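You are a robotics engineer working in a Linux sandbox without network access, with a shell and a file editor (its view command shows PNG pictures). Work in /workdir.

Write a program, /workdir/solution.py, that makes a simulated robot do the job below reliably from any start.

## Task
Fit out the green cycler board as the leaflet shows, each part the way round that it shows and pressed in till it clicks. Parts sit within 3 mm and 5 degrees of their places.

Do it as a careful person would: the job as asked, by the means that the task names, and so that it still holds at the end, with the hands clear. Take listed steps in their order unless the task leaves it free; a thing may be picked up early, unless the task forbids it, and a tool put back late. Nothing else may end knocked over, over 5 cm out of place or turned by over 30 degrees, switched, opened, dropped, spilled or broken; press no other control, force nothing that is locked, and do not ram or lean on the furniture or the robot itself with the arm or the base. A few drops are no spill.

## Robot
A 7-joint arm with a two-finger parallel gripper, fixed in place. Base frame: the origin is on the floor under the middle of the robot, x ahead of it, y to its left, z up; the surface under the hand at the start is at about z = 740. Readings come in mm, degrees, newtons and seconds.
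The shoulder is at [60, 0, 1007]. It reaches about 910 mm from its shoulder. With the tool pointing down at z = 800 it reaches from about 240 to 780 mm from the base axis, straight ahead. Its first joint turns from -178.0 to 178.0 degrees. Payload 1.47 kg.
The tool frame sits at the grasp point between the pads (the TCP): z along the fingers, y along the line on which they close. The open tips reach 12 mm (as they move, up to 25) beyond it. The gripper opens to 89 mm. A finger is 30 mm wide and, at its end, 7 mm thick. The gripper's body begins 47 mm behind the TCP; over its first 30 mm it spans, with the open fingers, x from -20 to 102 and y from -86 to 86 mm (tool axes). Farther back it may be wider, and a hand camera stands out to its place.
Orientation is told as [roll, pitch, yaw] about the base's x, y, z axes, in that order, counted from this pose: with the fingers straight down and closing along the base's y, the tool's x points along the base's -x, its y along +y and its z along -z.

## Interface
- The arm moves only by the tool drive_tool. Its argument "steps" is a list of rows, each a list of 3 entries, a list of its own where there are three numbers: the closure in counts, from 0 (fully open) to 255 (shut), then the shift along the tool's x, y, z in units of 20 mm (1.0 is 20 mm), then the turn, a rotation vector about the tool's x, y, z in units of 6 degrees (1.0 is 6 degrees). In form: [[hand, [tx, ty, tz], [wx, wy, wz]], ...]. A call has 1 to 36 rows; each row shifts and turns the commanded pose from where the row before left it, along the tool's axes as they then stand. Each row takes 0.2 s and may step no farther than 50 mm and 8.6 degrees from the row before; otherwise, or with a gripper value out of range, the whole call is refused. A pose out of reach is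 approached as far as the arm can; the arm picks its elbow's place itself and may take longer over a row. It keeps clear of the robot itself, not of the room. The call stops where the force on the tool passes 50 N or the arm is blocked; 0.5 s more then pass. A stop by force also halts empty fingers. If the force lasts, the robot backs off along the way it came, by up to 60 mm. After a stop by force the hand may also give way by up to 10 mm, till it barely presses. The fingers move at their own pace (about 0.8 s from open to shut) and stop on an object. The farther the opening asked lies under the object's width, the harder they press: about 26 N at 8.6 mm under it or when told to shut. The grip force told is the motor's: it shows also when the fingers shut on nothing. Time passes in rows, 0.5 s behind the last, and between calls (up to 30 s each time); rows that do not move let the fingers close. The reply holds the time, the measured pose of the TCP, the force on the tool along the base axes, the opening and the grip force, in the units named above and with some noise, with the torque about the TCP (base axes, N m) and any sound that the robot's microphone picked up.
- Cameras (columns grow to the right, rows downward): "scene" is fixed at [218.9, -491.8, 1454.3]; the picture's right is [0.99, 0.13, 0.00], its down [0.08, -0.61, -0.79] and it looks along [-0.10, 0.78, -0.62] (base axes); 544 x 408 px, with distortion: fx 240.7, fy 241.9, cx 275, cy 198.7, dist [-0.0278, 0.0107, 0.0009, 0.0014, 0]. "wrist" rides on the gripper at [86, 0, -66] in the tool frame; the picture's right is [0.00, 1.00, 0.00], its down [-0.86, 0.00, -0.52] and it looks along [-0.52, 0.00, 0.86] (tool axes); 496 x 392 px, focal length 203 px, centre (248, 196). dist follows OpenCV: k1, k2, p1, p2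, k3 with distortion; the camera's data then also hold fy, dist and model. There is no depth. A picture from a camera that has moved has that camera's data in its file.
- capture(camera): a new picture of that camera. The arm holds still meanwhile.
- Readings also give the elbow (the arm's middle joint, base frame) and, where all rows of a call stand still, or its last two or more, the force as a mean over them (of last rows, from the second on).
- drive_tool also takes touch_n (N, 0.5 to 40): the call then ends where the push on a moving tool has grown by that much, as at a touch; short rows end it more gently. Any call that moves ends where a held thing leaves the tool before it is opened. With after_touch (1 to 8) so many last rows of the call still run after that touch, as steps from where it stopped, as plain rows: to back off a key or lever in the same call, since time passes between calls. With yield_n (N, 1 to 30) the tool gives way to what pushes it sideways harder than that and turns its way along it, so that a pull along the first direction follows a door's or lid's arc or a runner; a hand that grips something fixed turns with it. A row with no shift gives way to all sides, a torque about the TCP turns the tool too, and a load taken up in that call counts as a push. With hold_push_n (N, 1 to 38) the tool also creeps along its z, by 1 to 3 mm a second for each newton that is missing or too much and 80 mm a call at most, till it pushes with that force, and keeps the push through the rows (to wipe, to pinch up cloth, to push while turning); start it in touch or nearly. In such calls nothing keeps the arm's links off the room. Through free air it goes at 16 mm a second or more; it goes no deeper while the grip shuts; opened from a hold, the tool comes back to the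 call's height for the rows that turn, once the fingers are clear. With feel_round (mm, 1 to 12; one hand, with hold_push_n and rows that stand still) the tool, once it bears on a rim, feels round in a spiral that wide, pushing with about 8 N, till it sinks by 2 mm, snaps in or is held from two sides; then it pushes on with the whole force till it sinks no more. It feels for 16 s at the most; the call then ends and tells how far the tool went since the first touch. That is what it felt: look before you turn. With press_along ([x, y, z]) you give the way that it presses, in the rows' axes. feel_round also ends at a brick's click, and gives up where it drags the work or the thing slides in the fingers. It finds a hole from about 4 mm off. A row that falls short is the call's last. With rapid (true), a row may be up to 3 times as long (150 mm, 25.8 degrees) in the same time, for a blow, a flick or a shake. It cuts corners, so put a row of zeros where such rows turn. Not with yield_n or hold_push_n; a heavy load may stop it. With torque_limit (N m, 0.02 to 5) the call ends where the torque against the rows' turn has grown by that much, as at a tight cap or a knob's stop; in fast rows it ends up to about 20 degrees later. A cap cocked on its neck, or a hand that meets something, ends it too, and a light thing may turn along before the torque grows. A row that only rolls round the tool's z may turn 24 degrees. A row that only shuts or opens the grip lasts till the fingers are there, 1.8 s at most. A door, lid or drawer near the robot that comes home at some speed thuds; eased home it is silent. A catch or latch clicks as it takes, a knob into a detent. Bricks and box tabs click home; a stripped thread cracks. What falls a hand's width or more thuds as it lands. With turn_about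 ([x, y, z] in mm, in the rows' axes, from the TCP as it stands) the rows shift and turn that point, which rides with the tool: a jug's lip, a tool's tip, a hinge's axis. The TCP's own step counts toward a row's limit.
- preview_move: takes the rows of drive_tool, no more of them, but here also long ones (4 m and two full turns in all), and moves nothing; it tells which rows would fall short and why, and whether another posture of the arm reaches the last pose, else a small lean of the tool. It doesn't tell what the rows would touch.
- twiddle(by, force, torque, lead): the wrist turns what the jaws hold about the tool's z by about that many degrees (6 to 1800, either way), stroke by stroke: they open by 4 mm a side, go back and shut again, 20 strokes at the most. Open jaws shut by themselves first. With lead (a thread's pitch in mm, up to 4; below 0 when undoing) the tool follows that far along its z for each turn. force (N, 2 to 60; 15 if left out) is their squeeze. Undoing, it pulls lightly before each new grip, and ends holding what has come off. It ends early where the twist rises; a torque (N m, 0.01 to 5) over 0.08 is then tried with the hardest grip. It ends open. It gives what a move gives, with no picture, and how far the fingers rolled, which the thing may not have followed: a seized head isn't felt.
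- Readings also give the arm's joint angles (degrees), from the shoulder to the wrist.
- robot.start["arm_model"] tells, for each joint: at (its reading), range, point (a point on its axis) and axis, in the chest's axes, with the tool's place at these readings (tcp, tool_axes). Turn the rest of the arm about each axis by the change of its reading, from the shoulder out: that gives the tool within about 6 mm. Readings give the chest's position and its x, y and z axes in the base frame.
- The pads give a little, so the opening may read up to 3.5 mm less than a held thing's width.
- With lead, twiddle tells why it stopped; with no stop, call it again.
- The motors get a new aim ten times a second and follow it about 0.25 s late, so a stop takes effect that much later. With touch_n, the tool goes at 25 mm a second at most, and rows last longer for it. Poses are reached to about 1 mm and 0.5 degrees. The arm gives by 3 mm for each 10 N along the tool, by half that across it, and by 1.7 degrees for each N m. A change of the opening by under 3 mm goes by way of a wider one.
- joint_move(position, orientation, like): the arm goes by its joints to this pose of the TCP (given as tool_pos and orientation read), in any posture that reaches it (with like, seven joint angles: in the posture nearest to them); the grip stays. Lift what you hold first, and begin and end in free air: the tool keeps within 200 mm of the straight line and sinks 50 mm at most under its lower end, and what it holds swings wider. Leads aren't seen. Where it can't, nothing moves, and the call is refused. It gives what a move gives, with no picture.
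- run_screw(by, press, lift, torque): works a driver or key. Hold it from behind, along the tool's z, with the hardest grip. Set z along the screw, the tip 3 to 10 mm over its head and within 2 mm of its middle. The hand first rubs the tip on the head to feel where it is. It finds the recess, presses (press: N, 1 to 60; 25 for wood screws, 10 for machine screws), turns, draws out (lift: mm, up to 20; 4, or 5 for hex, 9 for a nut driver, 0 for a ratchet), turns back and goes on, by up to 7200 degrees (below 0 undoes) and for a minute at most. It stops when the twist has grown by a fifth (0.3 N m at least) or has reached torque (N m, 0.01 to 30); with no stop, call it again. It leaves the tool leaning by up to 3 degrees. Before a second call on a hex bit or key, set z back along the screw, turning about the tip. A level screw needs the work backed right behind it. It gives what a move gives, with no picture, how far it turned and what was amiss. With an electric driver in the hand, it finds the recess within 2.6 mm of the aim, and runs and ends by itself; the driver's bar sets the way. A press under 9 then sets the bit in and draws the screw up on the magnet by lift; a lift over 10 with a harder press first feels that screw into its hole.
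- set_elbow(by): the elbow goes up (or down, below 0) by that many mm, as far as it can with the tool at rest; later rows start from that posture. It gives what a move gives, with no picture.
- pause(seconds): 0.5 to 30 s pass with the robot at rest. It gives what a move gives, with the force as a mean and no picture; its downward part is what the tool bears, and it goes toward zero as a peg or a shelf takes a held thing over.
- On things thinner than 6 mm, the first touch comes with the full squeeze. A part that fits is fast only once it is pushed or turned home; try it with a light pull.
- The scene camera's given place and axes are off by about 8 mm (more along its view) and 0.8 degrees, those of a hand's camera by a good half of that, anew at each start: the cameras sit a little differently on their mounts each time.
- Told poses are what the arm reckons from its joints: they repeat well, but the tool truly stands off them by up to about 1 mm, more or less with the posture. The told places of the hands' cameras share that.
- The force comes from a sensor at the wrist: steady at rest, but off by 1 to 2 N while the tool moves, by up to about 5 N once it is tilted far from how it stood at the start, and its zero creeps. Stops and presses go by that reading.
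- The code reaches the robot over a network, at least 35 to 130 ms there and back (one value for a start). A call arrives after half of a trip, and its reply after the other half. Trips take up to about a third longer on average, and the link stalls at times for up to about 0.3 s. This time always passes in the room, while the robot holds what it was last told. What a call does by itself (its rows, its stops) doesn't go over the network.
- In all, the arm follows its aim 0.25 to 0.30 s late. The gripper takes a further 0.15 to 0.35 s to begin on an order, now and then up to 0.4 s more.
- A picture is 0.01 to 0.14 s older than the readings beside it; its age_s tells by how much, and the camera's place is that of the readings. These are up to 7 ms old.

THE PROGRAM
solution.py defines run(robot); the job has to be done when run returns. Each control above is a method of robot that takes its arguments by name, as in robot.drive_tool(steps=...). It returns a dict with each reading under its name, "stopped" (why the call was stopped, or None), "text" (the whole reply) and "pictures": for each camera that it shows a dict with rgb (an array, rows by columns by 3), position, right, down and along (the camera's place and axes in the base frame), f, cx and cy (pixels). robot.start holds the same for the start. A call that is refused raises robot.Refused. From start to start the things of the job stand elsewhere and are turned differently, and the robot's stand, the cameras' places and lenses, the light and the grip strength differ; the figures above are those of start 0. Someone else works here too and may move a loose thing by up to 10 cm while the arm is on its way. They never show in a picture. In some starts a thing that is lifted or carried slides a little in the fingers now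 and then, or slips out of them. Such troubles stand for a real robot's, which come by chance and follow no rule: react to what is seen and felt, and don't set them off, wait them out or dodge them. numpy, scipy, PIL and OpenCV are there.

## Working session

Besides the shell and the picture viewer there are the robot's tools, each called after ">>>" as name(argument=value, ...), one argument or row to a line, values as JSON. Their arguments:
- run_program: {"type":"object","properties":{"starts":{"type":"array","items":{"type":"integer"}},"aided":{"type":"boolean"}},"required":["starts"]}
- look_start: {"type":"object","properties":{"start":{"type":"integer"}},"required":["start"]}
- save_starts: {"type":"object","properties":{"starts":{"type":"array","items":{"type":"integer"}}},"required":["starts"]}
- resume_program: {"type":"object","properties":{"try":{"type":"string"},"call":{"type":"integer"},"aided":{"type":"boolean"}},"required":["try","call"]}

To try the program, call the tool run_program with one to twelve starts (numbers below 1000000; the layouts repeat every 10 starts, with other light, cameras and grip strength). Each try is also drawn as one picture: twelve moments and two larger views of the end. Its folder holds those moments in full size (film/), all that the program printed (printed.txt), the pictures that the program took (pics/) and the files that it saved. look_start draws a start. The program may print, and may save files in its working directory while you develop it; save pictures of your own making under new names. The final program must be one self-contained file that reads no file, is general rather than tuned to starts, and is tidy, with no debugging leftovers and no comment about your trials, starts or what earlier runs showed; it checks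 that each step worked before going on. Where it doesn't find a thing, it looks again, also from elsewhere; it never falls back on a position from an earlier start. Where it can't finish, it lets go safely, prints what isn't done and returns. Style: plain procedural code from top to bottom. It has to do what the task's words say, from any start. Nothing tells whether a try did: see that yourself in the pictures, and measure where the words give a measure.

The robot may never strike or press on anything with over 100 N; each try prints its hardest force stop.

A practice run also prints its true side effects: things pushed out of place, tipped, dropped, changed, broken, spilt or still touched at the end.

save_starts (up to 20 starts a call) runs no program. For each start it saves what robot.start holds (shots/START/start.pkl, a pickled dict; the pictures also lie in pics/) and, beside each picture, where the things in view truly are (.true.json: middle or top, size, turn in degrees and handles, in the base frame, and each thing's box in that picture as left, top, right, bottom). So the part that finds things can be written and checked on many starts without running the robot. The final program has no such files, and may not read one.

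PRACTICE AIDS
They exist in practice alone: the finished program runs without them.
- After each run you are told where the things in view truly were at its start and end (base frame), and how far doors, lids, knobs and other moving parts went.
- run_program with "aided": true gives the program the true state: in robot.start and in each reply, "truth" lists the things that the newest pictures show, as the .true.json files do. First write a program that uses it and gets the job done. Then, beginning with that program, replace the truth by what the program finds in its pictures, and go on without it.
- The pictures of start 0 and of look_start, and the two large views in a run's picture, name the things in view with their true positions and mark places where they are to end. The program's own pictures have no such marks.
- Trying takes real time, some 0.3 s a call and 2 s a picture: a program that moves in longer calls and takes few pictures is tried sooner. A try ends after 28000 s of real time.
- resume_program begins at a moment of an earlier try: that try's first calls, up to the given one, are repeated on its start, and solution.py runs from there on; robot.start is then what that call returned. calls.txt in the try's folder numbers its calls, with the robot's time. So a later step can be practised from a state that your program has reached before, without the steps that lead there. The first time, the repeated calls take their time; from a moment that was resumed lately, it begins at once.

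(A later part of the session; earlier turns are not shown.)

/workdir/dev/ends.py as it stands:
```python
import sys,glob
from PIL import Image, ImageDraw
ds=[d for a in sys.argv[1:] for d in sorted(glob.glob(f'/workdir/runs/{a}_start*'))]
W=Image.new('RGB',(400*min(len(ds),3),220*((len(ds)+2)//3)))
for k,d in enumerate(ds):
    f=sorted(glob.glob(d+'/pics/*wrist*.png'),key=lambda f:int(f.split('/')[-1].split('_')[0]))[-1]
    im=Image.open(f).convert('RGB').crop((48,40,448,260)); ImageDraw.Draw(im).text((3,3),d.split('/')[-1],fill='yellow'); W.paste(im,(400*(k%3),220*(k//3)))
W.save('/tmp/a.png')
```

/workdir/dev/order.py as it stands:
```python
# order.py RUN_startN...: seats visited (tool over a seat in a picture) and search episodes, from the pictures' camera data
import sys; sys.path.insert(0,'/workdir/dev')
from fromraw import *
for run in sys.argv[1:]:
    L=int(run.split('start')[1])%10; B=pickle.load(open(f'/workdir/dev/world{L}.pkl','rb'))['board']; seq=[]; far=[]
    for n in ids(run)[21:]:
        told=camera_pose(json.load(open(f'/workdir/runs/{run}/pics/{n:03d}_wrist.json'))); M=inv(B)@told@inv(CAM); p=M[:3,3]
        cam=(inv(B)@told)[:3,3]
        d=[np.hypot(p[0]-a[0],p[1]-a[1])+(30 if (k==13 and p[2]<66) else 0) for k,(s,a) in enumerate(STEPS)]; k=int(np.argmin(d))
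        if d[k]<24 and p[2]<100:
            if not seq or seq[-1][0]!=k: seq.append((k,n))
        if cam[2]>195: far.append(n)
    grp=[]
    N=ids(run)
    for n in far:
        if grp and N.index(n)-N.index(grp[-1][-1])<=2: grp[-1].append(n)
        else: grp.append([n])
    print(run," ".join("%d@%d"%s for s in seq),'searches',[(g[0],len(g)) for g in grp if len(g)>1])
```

>>> run_program(
  starts=[175,176,177,178,179],
)

```text
start 175: the program ran to its end; ended at 1379 s after 834 calls; force stops 0; side effects: none; picture: runs/083_start175/film.png
truly, at the start (base frame, mm): blue relay middle [328.0, 582.0, 758.0], turned 107.0 degrees; red fuse middle [439.0, 599.0, 744.0], turned 153.0 degrees; terminal block middle [482.0, 106.0, 751.0], turned -133.0 degrees; grey relay middle [332.0, 246.0, 758.0], turned 126.0 degrees; yellow fuse middle [442.0, 518.0, 744.0], turned 81.0 degrees; terminal block middle [843.0, 6.0, 753.0], turned 29.0 degrees; grey relay middle [172.0, 414.0, 758.0], turned -1.0 degrees; blue fuse middle [180.0, 346.0, 744.0], turned -37.0 degrees; terminal block middle [758.0, -77.0, 753.0], turned -114.0 degrees; blue relay middle [319.0, 452.0, 766.0], turned 135.0 degrees; green fuse middle [507.0, 624.0, 744.0], turned 151.0 degrees; terminal block middle [644.0, -101.0, 753.0], turned 86.0 degrees; converter module middle [643.0, 91.0, 753.0], turned -139.0 degrees; display module middle [550.0, 58.0, 750.0], turned 132.0 degrees; red knob middle [694.0, 148.0, 748.0], turned 129.0 degrees; white knob middle [528.0, 7.0, 748.0], turned -159.0 degrees
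truly, at the end (base frame, mm): blue relay middle [472.0, 356.0, 776.0], turned -45.0 degrees; red fuse middle [434.0, 318.0, 774.0], turned 135.0 degrees; terminal block middle [507.0, 179.0, 771.0], turned -44.0 degrees; grey relay middle [507.0, 321.0, 776.0], turned -45.0 degrees; yellow fuse middle [470.0, 282.0, 774.0], turned 135.0 degrees; terminal block middle [472.0, 214.0, 771.0], turned -44.0 degrees; grey relay middle [542.0, 285.0, 776.0], turned -45.0 degrees; blue fuse middle [505.0, 247.0, 774.0], turned 135.0 degrees; terminal block middle [401.0, 285.0, 771.0], turned -45.0 degrees; blue relay middle [578.0, 250.0, 776.0], turned -45.0 degrees; green fuse middle [540.0, 212.0, 774.0], turned 135.0 degrees; terminal block middle [436.0, 250.0, 771.0], turned -45.0 degrees; converter module middle [636.0, 194.0, 768.0], turned -45.0 degrees; display module middle [598.0, 157.0, 768.0], turned -44.0 degrees; red knob middle [547.0, 141.0, 772.0], turned 0.0 degrees; white knob middle [583.0, 106.0, 772.0], turned 147.0 degrees

start 176: the program ran to its end; ended at 1224 s after 800 calls; force stops 0; side effects: none; picture: runs/083_start176/film.png
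truly, at the start (base frame, mm): blue relay middle [373.0, 524.0, 758.0], turned -137.0 degrees; red fuse middle [165.0, 308.0, 744.0], turned -67.0 degrees; terminal block middle [728.0, -177.0, 753.0], turned 47.0 degrees; grey relay middle [450.0, 490.0, 758.0], turned -34.0 degrees; yellow fuse middle [181.0, 363.0, 744.0], turned -111.0 degrees; terminal block middle [549.0, -28.0, 753.0], turned 34.0 degrees; grey relay middle [368.0, 145.0, 753.0], turned -161.0 degrees; blue fuse middle [245.0, 221.0, 744.0], turned 69.0 degrees; terminal block middle [465.0, 65.0, 753.0], turned -113.0 degrees; blue relay middle [324.0, 499.0, 758.0], turned 18.0 degrees; green fuse middle [332.0, 157.0, 744.0], turned 161.0 degrees; terminal block middle [717.0, 91.0, 753.0], turned -122.0 degrees; converter module middle [835.0, -52.0, 753.0], turned -133.0 degrees; display module middle [716.0, -40.0, 760.0], turned -45.0 degrees; red knob middle [875.0, -6.0, 748.0], turned 16.0 degrees; white knob middle [449.0, 12.0, 748.0], turned -39.0 degrees
truly, at the end (base frame, mm): blue relay middle [578.0, 179.0, 776.0], turned -45.0 degrees; red fuse middle [434.0, 247.0, 774.0], turned 135.0 degrees; terminal block middle [507.0, 108.0, 771.0], turned -45.0 degrees; grey relay middle [507.0, 250.0, 776.0], turned -45.0 degrees; yellow fuse middle [470.0, 212.0, 774.0], turned 135.0 degrees; terminal block middle [401.0, 214.0, 771.0], turned -46.0 degrees; grey relay middle [542.0, 214.0, 776.0], turned -45.0 degrees; blue fuse middle [505.0, 177.0, 774.0], turned -45.0 degrees; terminal block middle [436.0, 179.0, 771.0], turned -45.0 degrees; blue relay middle [472.0, 285.0, 776.0], turned -45.0 degrees; green fuse middle [540.0, 141.0, 774.0], turned 135.0 degrees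; terminal block middle [472.0, 144.0, 771.0], turned -45.0 degrees; converter module middle [636.0, 124.0, 768.0], turned -45.0 degrees; display module middle [598.0, 86.0, 769.0], turned -45.0 degrees; red knob middle [547.0, 71.0, 772.0], turned -154.0 degrees; white knob middle [583.0, 35.0, 772.0], turned -48.0 degrees

start 177: the program ran to its end; ended at 1405 s after 940 calls; force stops 0; side effects: none; picture: runs/083_start177/film.png
truly, at the start (base frame, mm): blue relay middle [359.0, 387.0, 756.0], turned 44.0 degrees; red fuse middle [68.0, 385.0, 744.0], turned -43.0 degrees; terminal block middle [591.0, 113.0, 755.0], turned 134.0 degrees; grey relay middle [110.0, 354.0, 758.0], turned -42.0 degrees; yellow fuse middle [271.0, 215.0, 744.0], turned -33.0 degrees; terminal block middle [359.0, 152.0, 751.0], turned -94.0 degrees; grey relay middle [461.0, 608.0, 758.0], turned 143.0 degrees; blue fuse middle [310.0, 244.0, 747.0], turned 34.0 degrees; terminal block middle [757.0, 123.0, 753.0], turned -135.0 degrees; blue relay middle [128.0, 459.0, 758.0], turned 147.0 degrees; green fuse middle [137.0, 319.0, 744.0], turned 52.0 degrees; terminal block middle [462.0, -13.0, 753.0], turned 28.0 degrees; converter module middle [443.0, 64.0, 750.0], turned -21.0 degrees; display module middle [800.0, 148.0, 750.0], turned -26.0 degrees; red knob middle [528.0, -13.0, 765.0], turned -144.0 degrees; white knob middle [761.0, 49.0, 765.0], turned 160.0 degrees
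truly, at the end (base frame, mm): blue relay middle [507.0, 250.0, 776.0], turned -46.0 degrees; red fuse middle [363.0, 318.0, 774.0], turned 135.0 degrees; terminal block middle [401.0, 214.0, 771.0], turned -46.0 degrees; grey relay middle [436.0, 320.0, 776.0], turned -46.0 degrees; yellow fuse middle [398.0, 283.0, 774.0], turned -45.0 degrees; terminal block middle [436.0, 179.0, 771.0], turned -45.0 degrees; grey relay middle [472.0, 285.0, 776.0], turned -45.0 degrees; blue fuse middle [434.0, 248.0, 774.0], turned 135.0 degrees; terminal block middle [366.0, 250.0, 771.0], turned -46.0 degrees; blue relay middle [401.0, 356.0, 776.0], turned -45.0 degrees; green fuse middle [470.0, 212.0, 774.0], turned 135.0 degrees; terminal block middle [330.0, 285.0, 771.0], turned -45.0 degrees; converter module middle [565.0, 194.0, 768.0], turned -45.0 degrees; display module middle [527.0, 157.0, 769.0], turned -45.0 degrees; red knob middle [477.0, 141.0, 772.0], turned -87.0 degrees; white knob middle [512.0, 106.0, 772.0], turned 66.0 degrees

start 178: the program ran to its end; ended at 1244 s after 827 calls; force stops 0; side effects: none; picture: runs/083_start178/film.png
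truly, at the start (base frame, mm): blue relay middle [412.0, 619.0, 758.0], turned 93.0 degrees; red fuse middle [330.0, 271.0, 744.0], turned 174.0 degrees; terminal block middle [894.0, 145.0, 753.0], turned 88.0 degrees; grey relay middle [414.0, 445.0, 758.0], turned -131.0 degrees; yellow fuse middle [353.0, 219.0, 744.0], turned -52.0 degrees; terminal block middle [565.0, -48.0, 753.0], turned 59.0 degrees; grey relay middle [370.0, 400.0, 758.0], turned -125.0 degrees; blue fuse middle [190.0, 328.0, 744.0], turned 48.0 degrees; terminal block middle [780.0, 24.0, 753.0], turned -126.0 degrees; blue relay middle [194.0, 507.0, 758.0], turned 18.0 degrees; green fuse middle [96.0, 504.0, 744.0], turned -138.0 degrees; terminal block middle [624.0, -104.0, 753.0], turned 86.0 degrees; converter module middle [519.0, 86.0, 750.0], turned -139.0 degrees; display module middle [777.0, 152.0, 755.0], turned 31.0 degrees; red knob middle [650.0, 220.0, 764.0], turned 112.0 degrees; white knob middle [450.0, 66.0, 748.0], turned 81.0 degrees
truly, at the end (base frame, mm): blue relay middle [542.0, 285.0, 776.0], turned -45.0 degrees; red fuse middle [399.0, 354.0, 774.0], turned 135.0 degrees; terminal block middle [436.0, 250.0, 771.0], turned -45.0 degrees; grey relay middle [472.0, 356.0, 776.0], turned -45.0 degrees; yellow fuse middle [434.0, 318.0, 774.0], turned 135.0 degrees; terminal block middle [472.0, 214.0, 771.0], turned -45.0 degrees; grey relay middle [507.0, 320.0, 776.0], turned -45.0 degrees; blue fuse middle [470.0, 283.0, 774.0], turned 135.0 degrees; terminal block middle [366.0, 320.0, 771.0], turned -45.0 degrees; blue relay middle [436.0, 391.0, 776.0], turned -44.0 degrees; green fuse middle [505.0, 247.0, 774.0], turned 135.0 degrees; terminal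 block middle [401.0, 285.0, 771.0], turned -45.0 degrees; converter module middle [600.0, 230.0, 768.0], turned -45.0 degrees; display module middle [563.0, 192.0, 768.0], turned -44.0 degrees; red knob middle [512.0, 177.0, 772.0], turned -153.0 degrees; white knob middle [547.0, 141.0, 772.0], turned 79.0 degrees

start 179: the program ran to its end; ended at 1320 s after 868 calls; force stops 1, the hardest at 50 N; side effects: none; picture: runs/083_start179/film.png
truly, at the start (base frame, mm): blue relay middle [375.0, 136.0, 753.0], turned 117.0 degrees; red fuse middle [336.0, 367.0, 745.0], turned 44.0 degrees; terminal block middle [616.0, -147.0, 753.0], turned 27.0 degrees; grey relay middle [294.0, 614.0, 758.0], turned 84.0 degrees; yellow fuse middle [254.0, 248.0, 744.0], turned 147.0 degrees; terminal block middle [307.0, 194.0, 753.0], turned -69.0 degrees; grey relay middle [214.0, 558.0, 758.0], turned -24.0 degrees; blue fuse middle [134.0, 323.0, 744.0], turned 15.0 degrees; terminal block middle [658.0, -108.0, 748.0], turned 27.0 degrees; blue relay middle [100.0, 446.0, 755.0], turned 132.0 degrees; green fuse middle [429.0, 563.0, 744.0], turned -156.0 degrees; converter module middle [442.0, 105.0, 754.0], turned -115.0 degrees; display module middle [517.0, 59.0, 754.0], turned -175.0 degrees; red knob middle [499.0, 138.0, 764.0], turned 42.0 degrees; white knob middle [577.0, 91.0, 750.0], turned 56.0 degrees; heat sink middle [734.0, 129.0, 756.0], turned -159.0 degrees
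truly, at the end (base frame, mm): blue relay middle [507.0, 250.0, 776.0], turned -46.0 degrees; red fuse middle [364.0, 318.0, 774.0], turned 135.0 degrees; terminal block middle [366.0, 250.0, 771.0], turned -45.0 degrees; grey relay middle [472.0, 285.0, 776.0], turned -45.0 degrees; yellow fuse middle [399.0, 283.0, 774.0], turned 135.0 degrees; terminal block middle [330.0, 285.0, 771.0], turned -45.0 degrees; grey relay middle [436.0, 320.0, 776.0], turned -44.0 degrees; blue fuse middle [434.0, 247.0, 774.0], turned 135.0 degrees; terminal block middle [436.0, 179.0, 771.0], turned -45.0 degrees; blue relay middle [401.0, 356.0, 776.0], turned -46.0 degrees; green fuse middle [469.0, 212.0, 774.0], turned 135.0 degrees; terminal block middle [401.0, 214.0, 771.0], turned -45.0 degrees; converter module middle [565.0, 194.0, 768.0], turned -45.0 degrees; display module middle [528.0, 157.0, 768.0], turned -45.0 degrees; red knob middle [477.0, 141.0, 772.0], turned 148.0 degrees; white knob middle [512.0, 106.0, 772.0], turned 60.0 degrees
```

```bash
cd /workdir; for s in 175 176 177 178 179; do echo "== $s printed:"; cat runs/083_start$s/printed.txt; done; OMP_NUM_THREADS=1 timeout 200 python dev/order.py 083_start17{5,6,7,8,9}; timeout 100 python dev/ends.py 083
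```

```text
== 175 printed:
== 176 printed:
== 177 printed:
== 178 printed:
== 179 printed:
083_start175 0@146 1@181 2@214 3@289 4@351 5@412 9@421 6@472 10@484 7@528 8@557 9@587 10@618 11@675 12@738 14@806 15@840 16@870 searches [(116, 3), (886, 3)]
083_start176 0@123 1@159 2@222 3@259 4@321 8@333 5@355 9@367 6@419 7@453 8@483 9@513 10@543 11@572 12@660 14@769 15@805 16@835 searches [(851, 3)]
083_start177 0@118 1@151 2@220 3@255 4@336 5@398 6@527 7@589 8@623 9@656 10@691 11@763 12@794 14@875 15@948 16@977 searches [(894, 3), (993, 3)]
083_start178 0@124 1@160 2@193 3@228 8@290 4@303 9@349 10@383 11@419 8@455 9@487 10@546 11@675 12@733 14@797 15@828 16@858 searches [(509, 3), (557, 18), (876, 3)]
083_start179 0@119 1@159 2@193 3@265 4@326 5@362 6@423 10@435 15@440 7@516 8@550 9@581 10@613 11@676 12@706 14@776 15@810 16@903 searches [(396, 3), (920, 3)]
```

View /tmp/a.png

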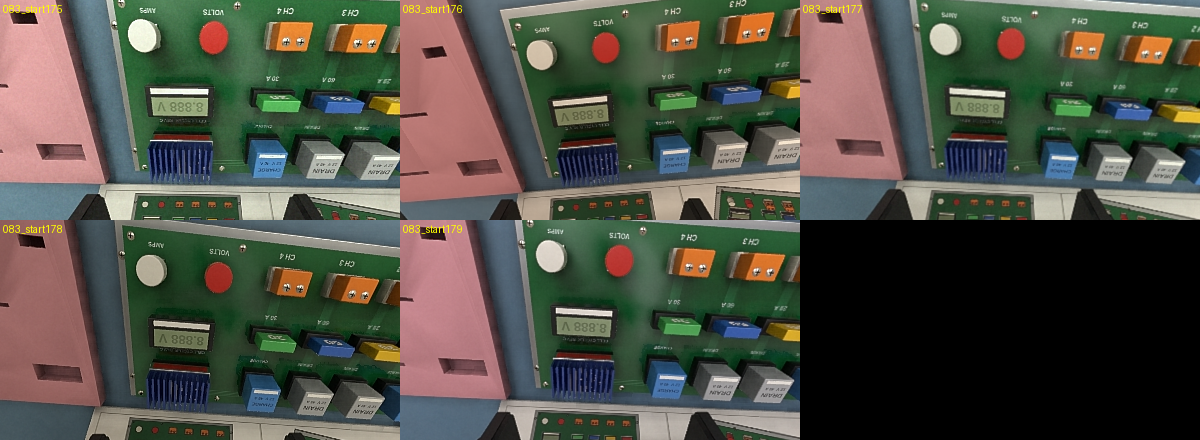

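```bash
cd /workdir; cat dev/order.py; echo ----; ls runs/083_start178; ls runs/083_start178/pics | sed -n 1,10p; echo; head -5 runs/083_start179/calls.txt | cut -c1-300; grep -n -i "force\|stop" runs/083_start179/calls.txt | cut -c1-250 | head -20
```

```text
# order.py RUN_startN...: seats visited (tool over a seat in a picture) and search episodes, from the pictures' camera data
import sys; sys.path.insert(0,'/workdir/dev')
from fromraw import *
for run in sys.argv[1:]:
    L=int(run.split('start')[1])%10; B=pickle.load(open(f'/workdir/dev/world{L}.pkl','rb'))['board']; seq=[]; far=[]
    for n in ids(run)[21:]:
        told=camera_pose(json.load(open(f'/workdir/runs/{run}/pics/{n:03d}_wrist.json'))); M=inv(B)@told@inv(CAM); p=M[:3,3]
        cam=(inv(B)@told)[:3,3]
        d=[np.hypot(p[0]-a[0],p[1]-a[1])+(30 if (k==13 and p[2]<66) else 0) for k,(s,a) in enumerate(STEPS)]; k=int(np.argmin(d))
        if d[k]<24 and p[2]<100:
            if not seq or seq[-1][0]!=k: seq.append((k,n))
        if cam[2]>195: far.append(n)
    grp=[]
    N=ids(run)
    for n in far:
        if grp and N.index(n)-N.index(grp[-1][-1])<=2: grp[-1].append(n)
        else: grp.append([n])
    print(run," ".join("%d@%d"%s for s in seq),'searches',[(g[0],len(g)) for g in grp if len(g)>1])
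----
calls.txt
film
film.png
pics
printed.txt
solution.py
000_scene.json
000_scene.png
000_wrist.json
000_wrist.png
006_wrist.json
006_wrist.png
013_wrist.json
013_wrist.png
018_wrist.json
018_wrist.png

1 3.5 s joint_move
2 6.0 s joint_move
3 8.5 s joint_move
4 9.3 s drive_tool
5 9.4 s capture
```

View /workdir/runs/083_start178/film.png

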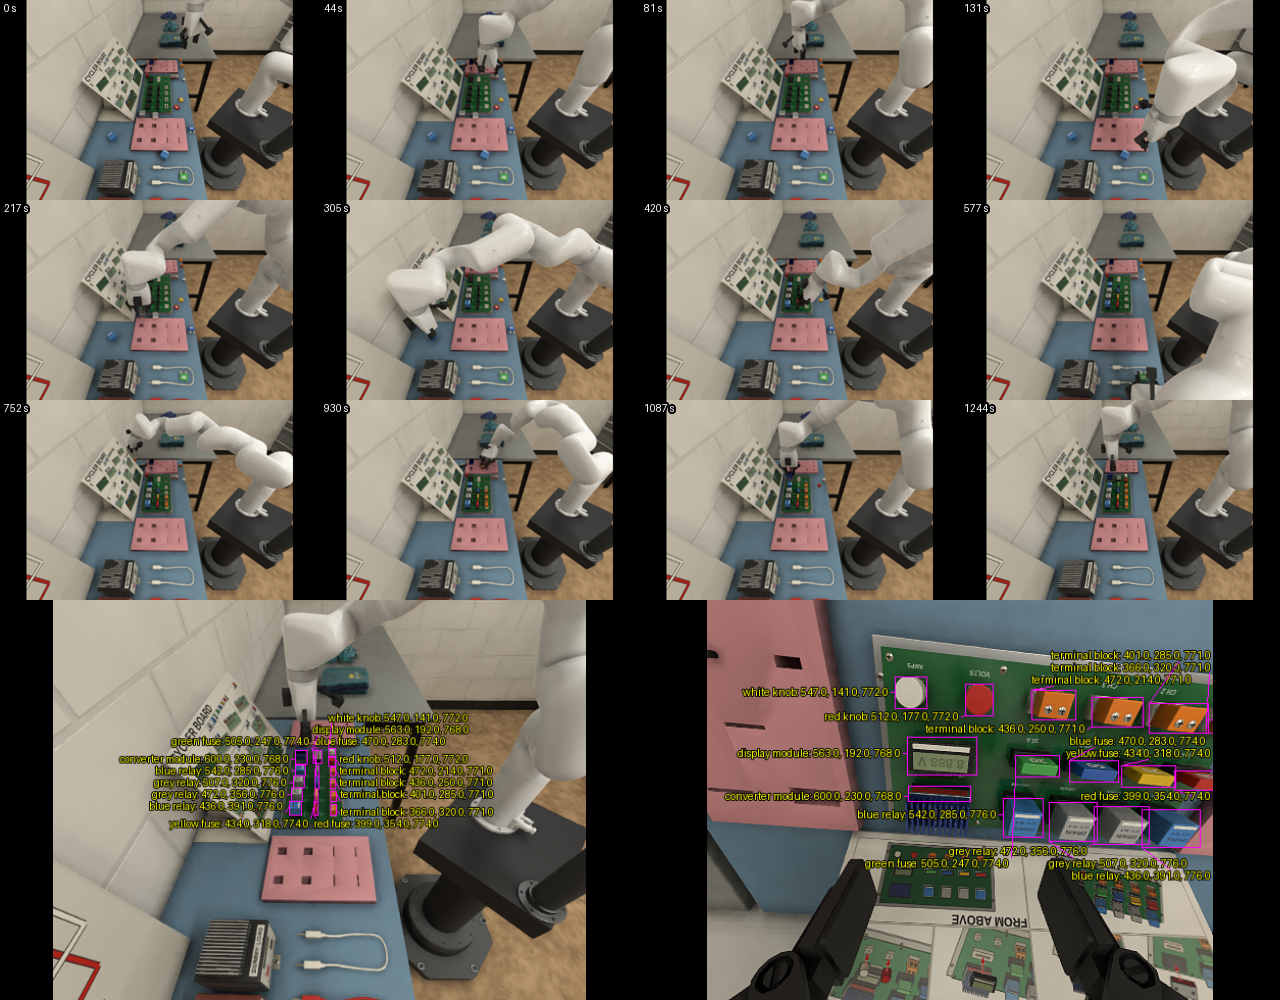

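```bash
cd /workdir; cat > /tmp/sheet.py <<'E'
import sys,cv2,numpy as np,os
run=sys.argv[1]; out=sys.argv[2]; ns=sys.argv[3:]
ims=[]
for n in ns:
    im=cv2.imread(f'runs/{run}/pics/{int(n):03d}_wrist.png')
    im=cv2.resize(im,(372,294)); cv2.putText(im,str(n),(4,18),0,0.6,(0,255,255),2); ims.append(im)
while len(ims)%4: ims.append(np.zeros_like(ims[0]))
cv2.imwrite(out,np.vstack([np.hstack(ims[i:i+4]) for i in range(0,len(ims),4)]))
E
python /tmp/sheet.py 083_start178 /tmp/b.png 228 290 303 349 383 419 455 487 546 557 675 733
python /tmp/sheet.py 083_start179 /tmp/c.png 326 362 423 435 440 516 550 581 613 676 706 903
grep -v -E "^[0-9]+ [0-9.]+ s [a-z_]+$" runs/083_start179/calls.txt | head; ls runs/083_start179/pics | grep png | sed 's/_wrist.png//' | tr '\n' ' '
```

```text
000_scene.png 000 006 013 018 021 026 033 039 044 048 051 055 058 062 068 075 078 082 087 092 097 102 119 133 142 159 172 178 193 206 211 218 223 236 244 249 265 278 284 299 306 312 326 339 347 362 374 379 396 401 404 408 423 435 440 457 464 471 486 493 500 516 529 534 550 562 568 581 594 599 613 624 629 646 653 660 676 687 694 706 721 726 741 753 757 776 788 793 810 818 823 829 834 840 847 865 872 877 883 889 903 914 920 923 926 
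```

View /tmp/b.png

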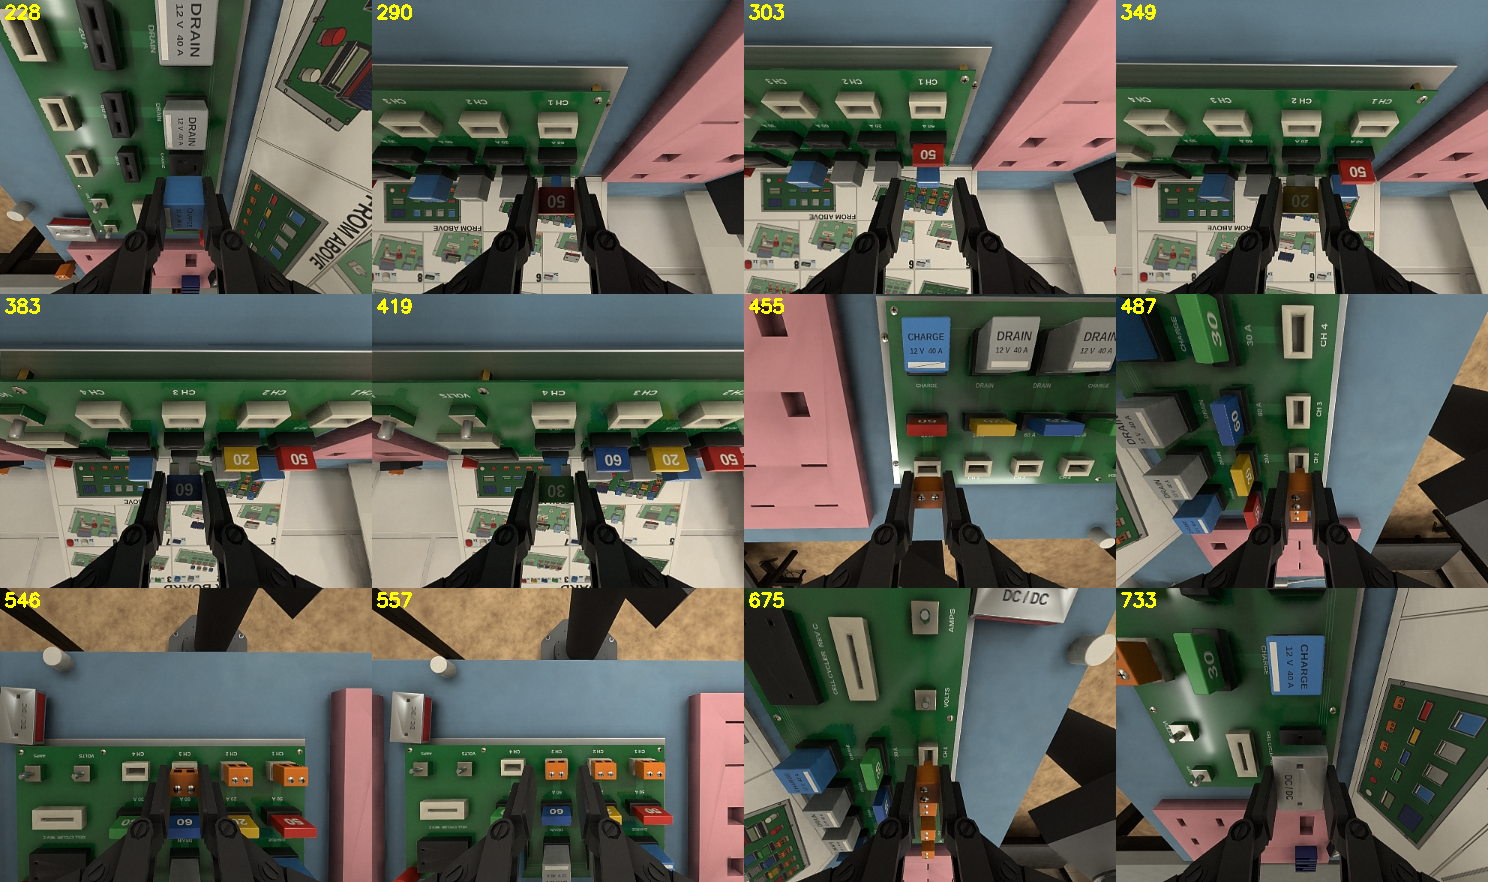

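View /tmp/c.png

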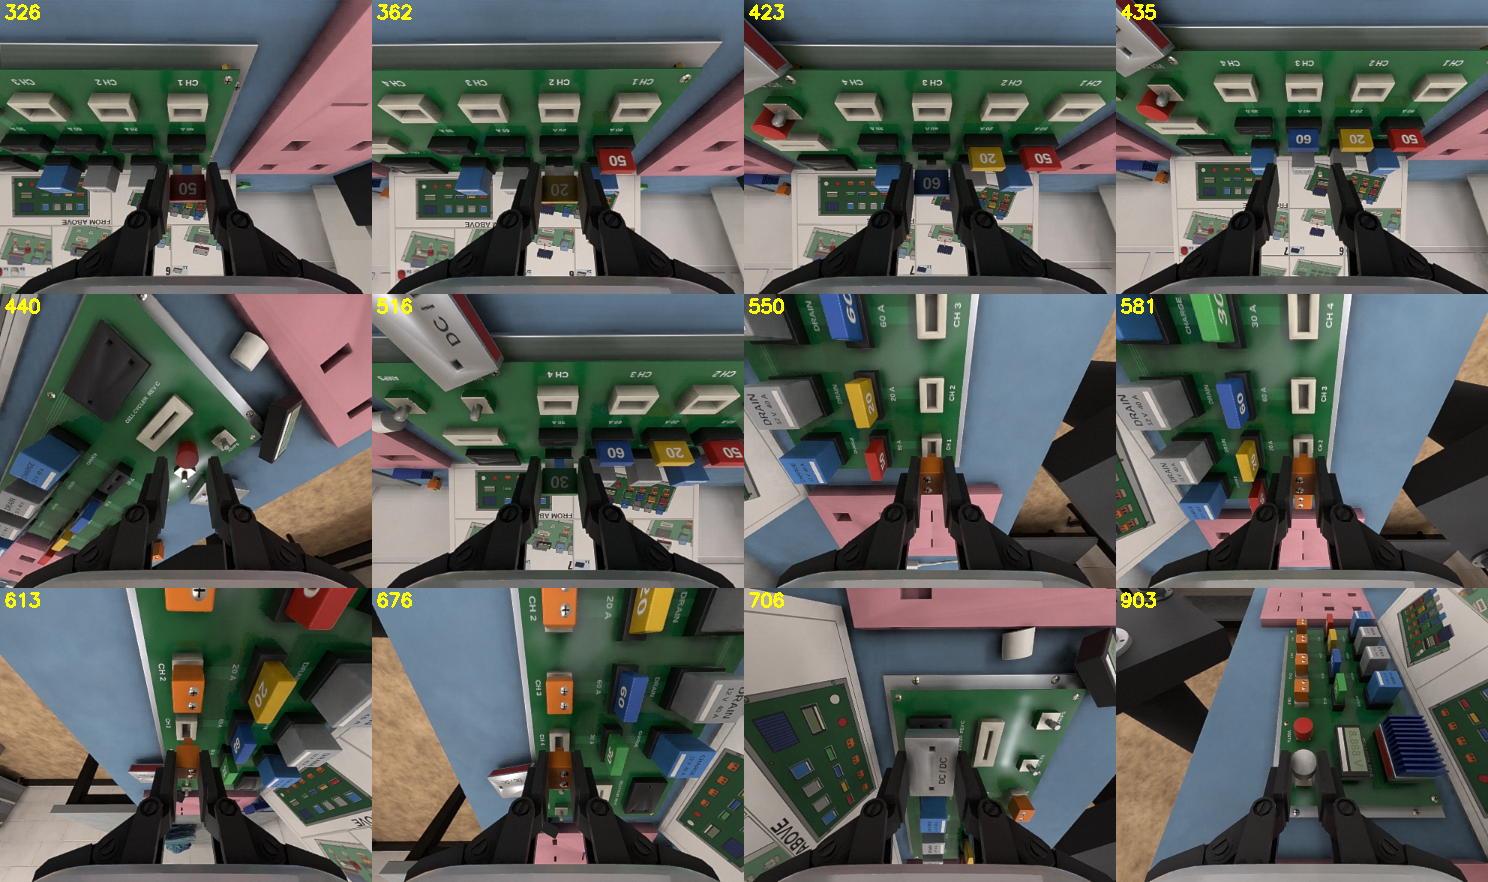

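```bash
cd /workdir; python /tmp/sheet.py 083_start179 /tmp/b.png 211 218 223 236 244 249 726 741 753 757 810 818 823 829 834 840 847 865 872 877 883 889 903 914
L=$(ls runs/083_start177/pics | grep wrist.png | sed 's/_wrist.png//' | awk '$1+0>=398 && $1+0<=527' | tr '\n' ' '); echo $L
L2=$(ls runs/083_start177/pics | grep wrist.png | sed 's/_wrist.png//' | awk '$1+0>=888 && $1+0<=948' | tr '\n' ' '); echo $L2
python /tmp/sheet.py 083_start177 /tmp/c.png $L $L2
```

```text
398 410 426 433 440 446 451 469 481 488 502 509 514 527
894 898 901 905 917 929 936 948
```

View /tmp/b.png

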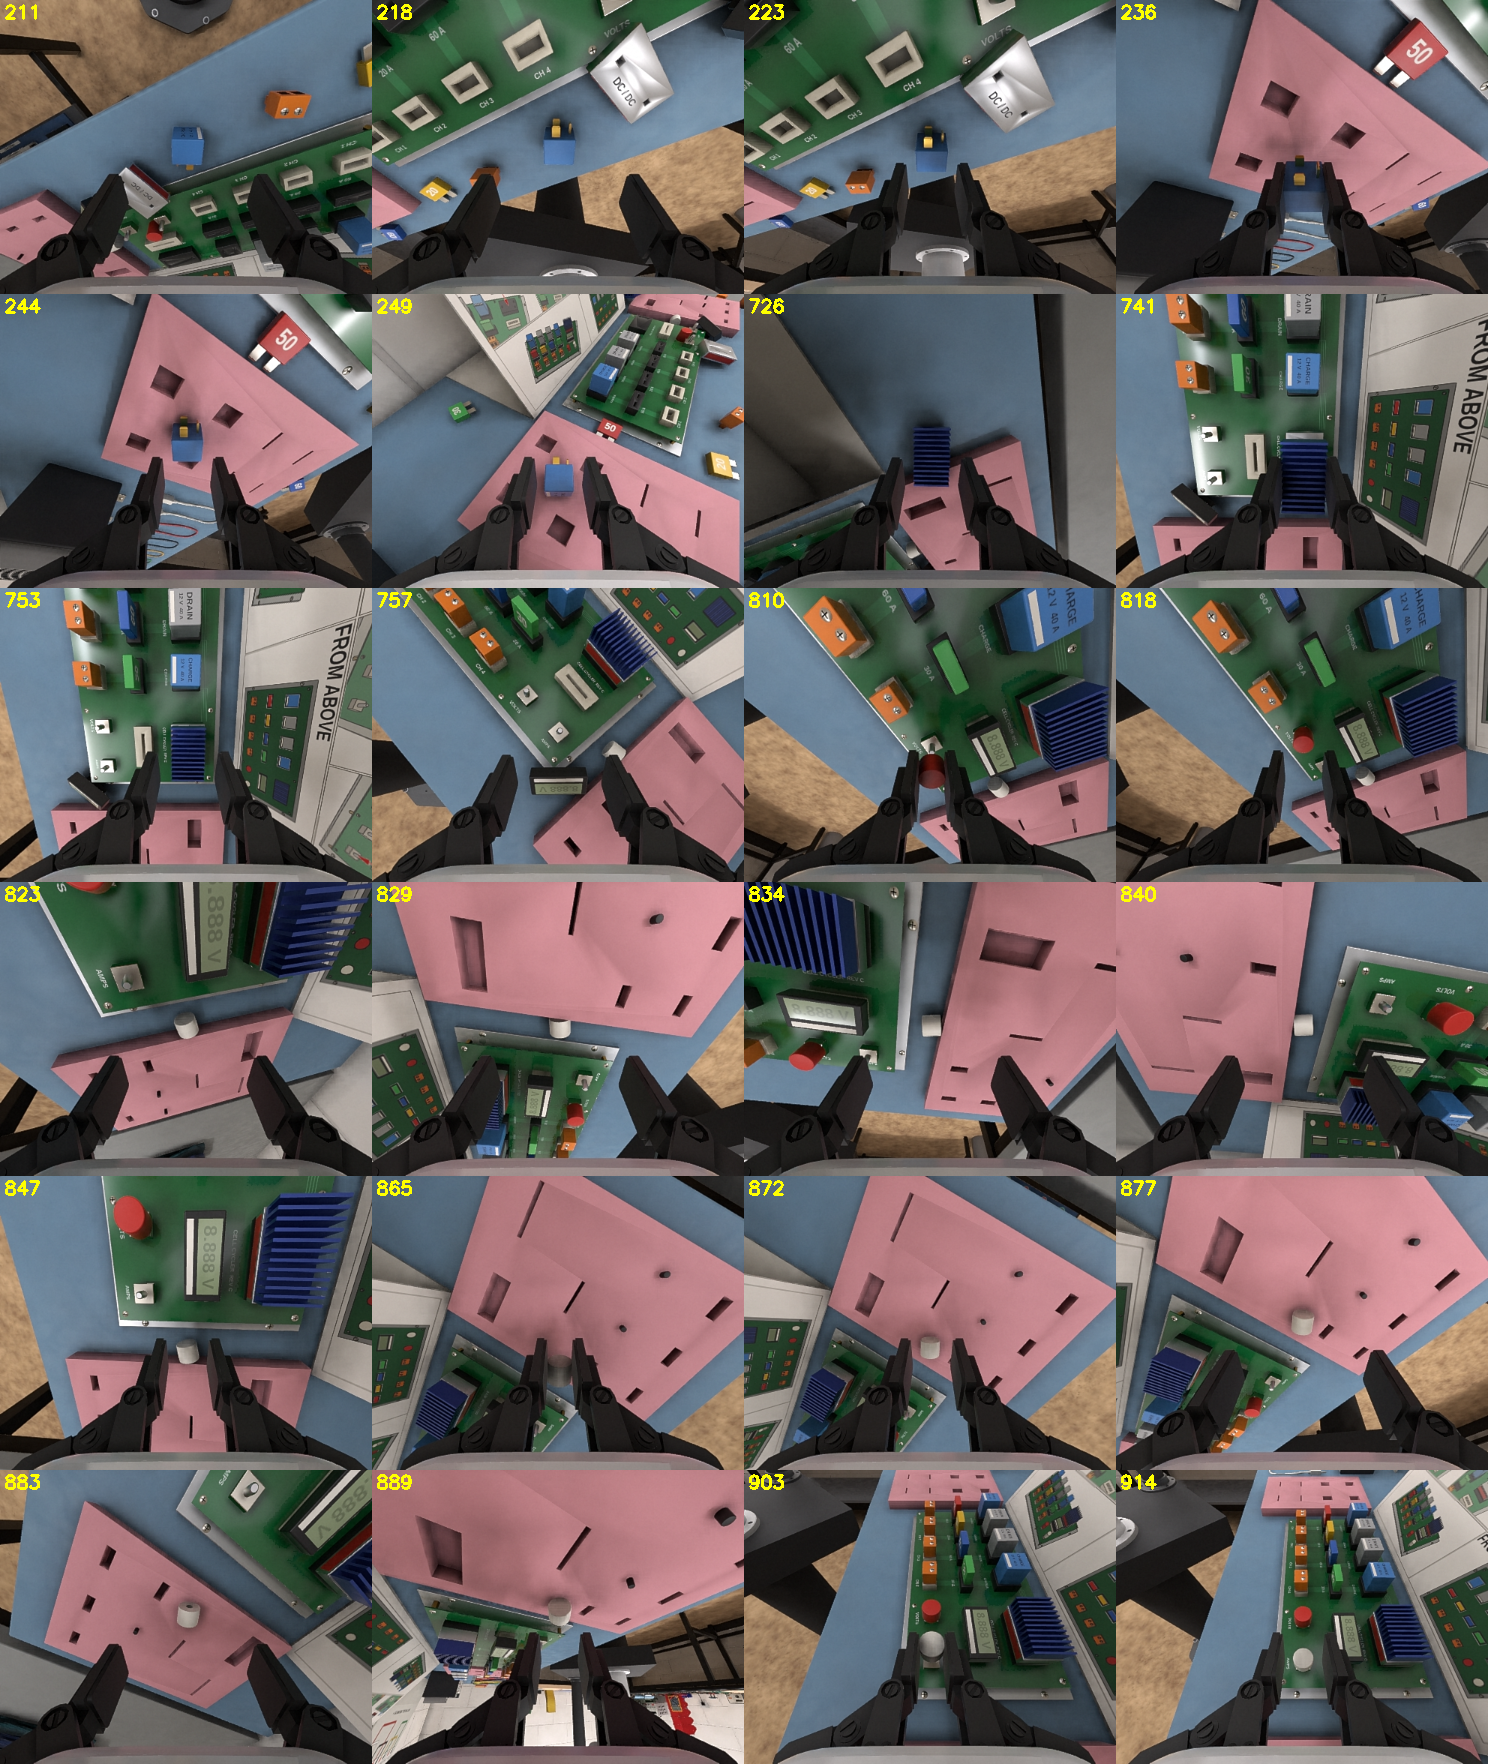

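View /tmp/c.png

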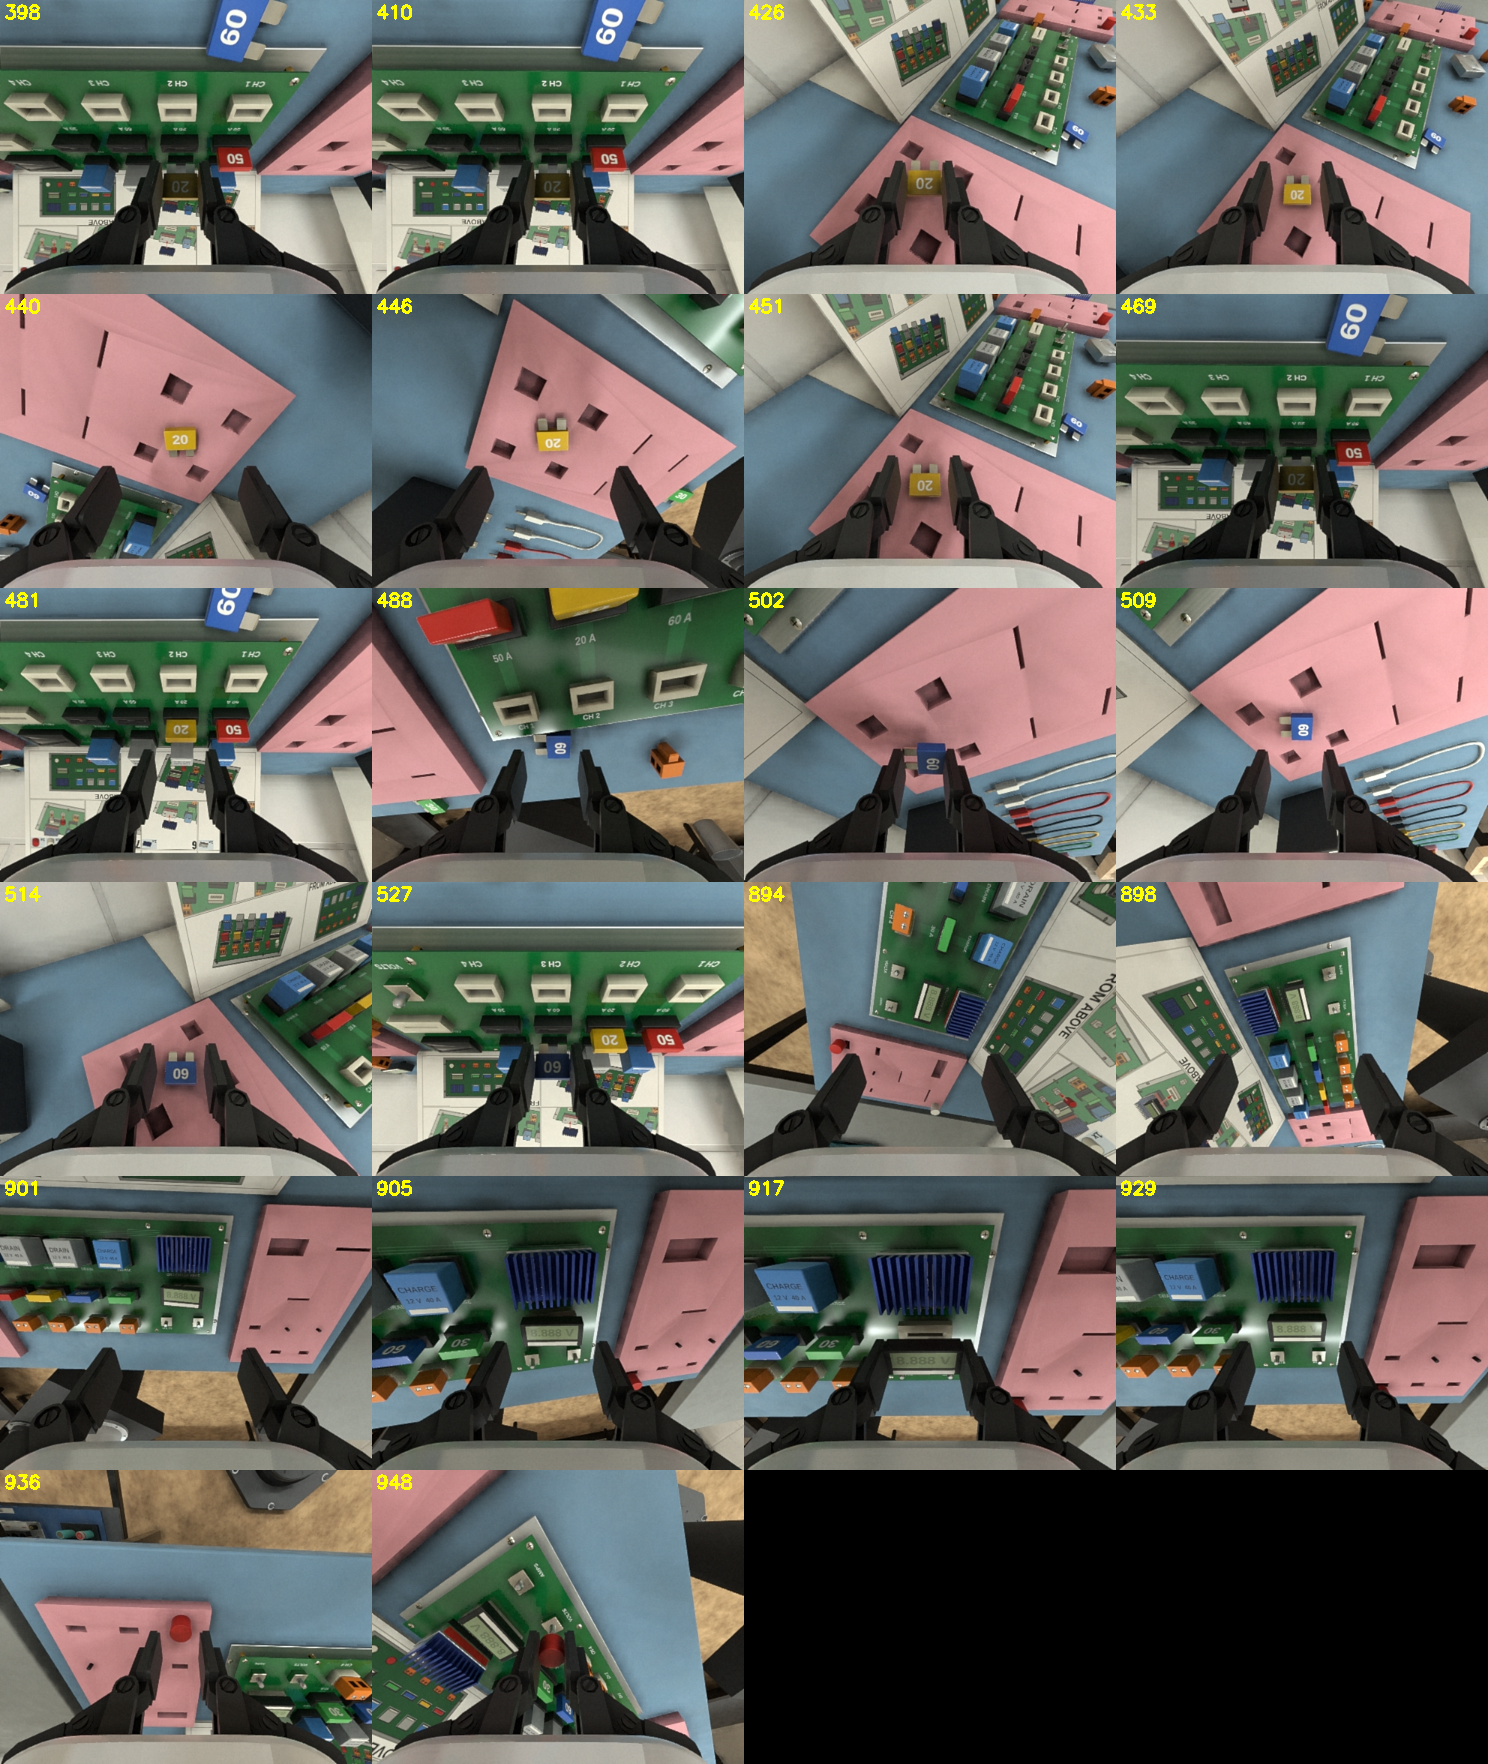

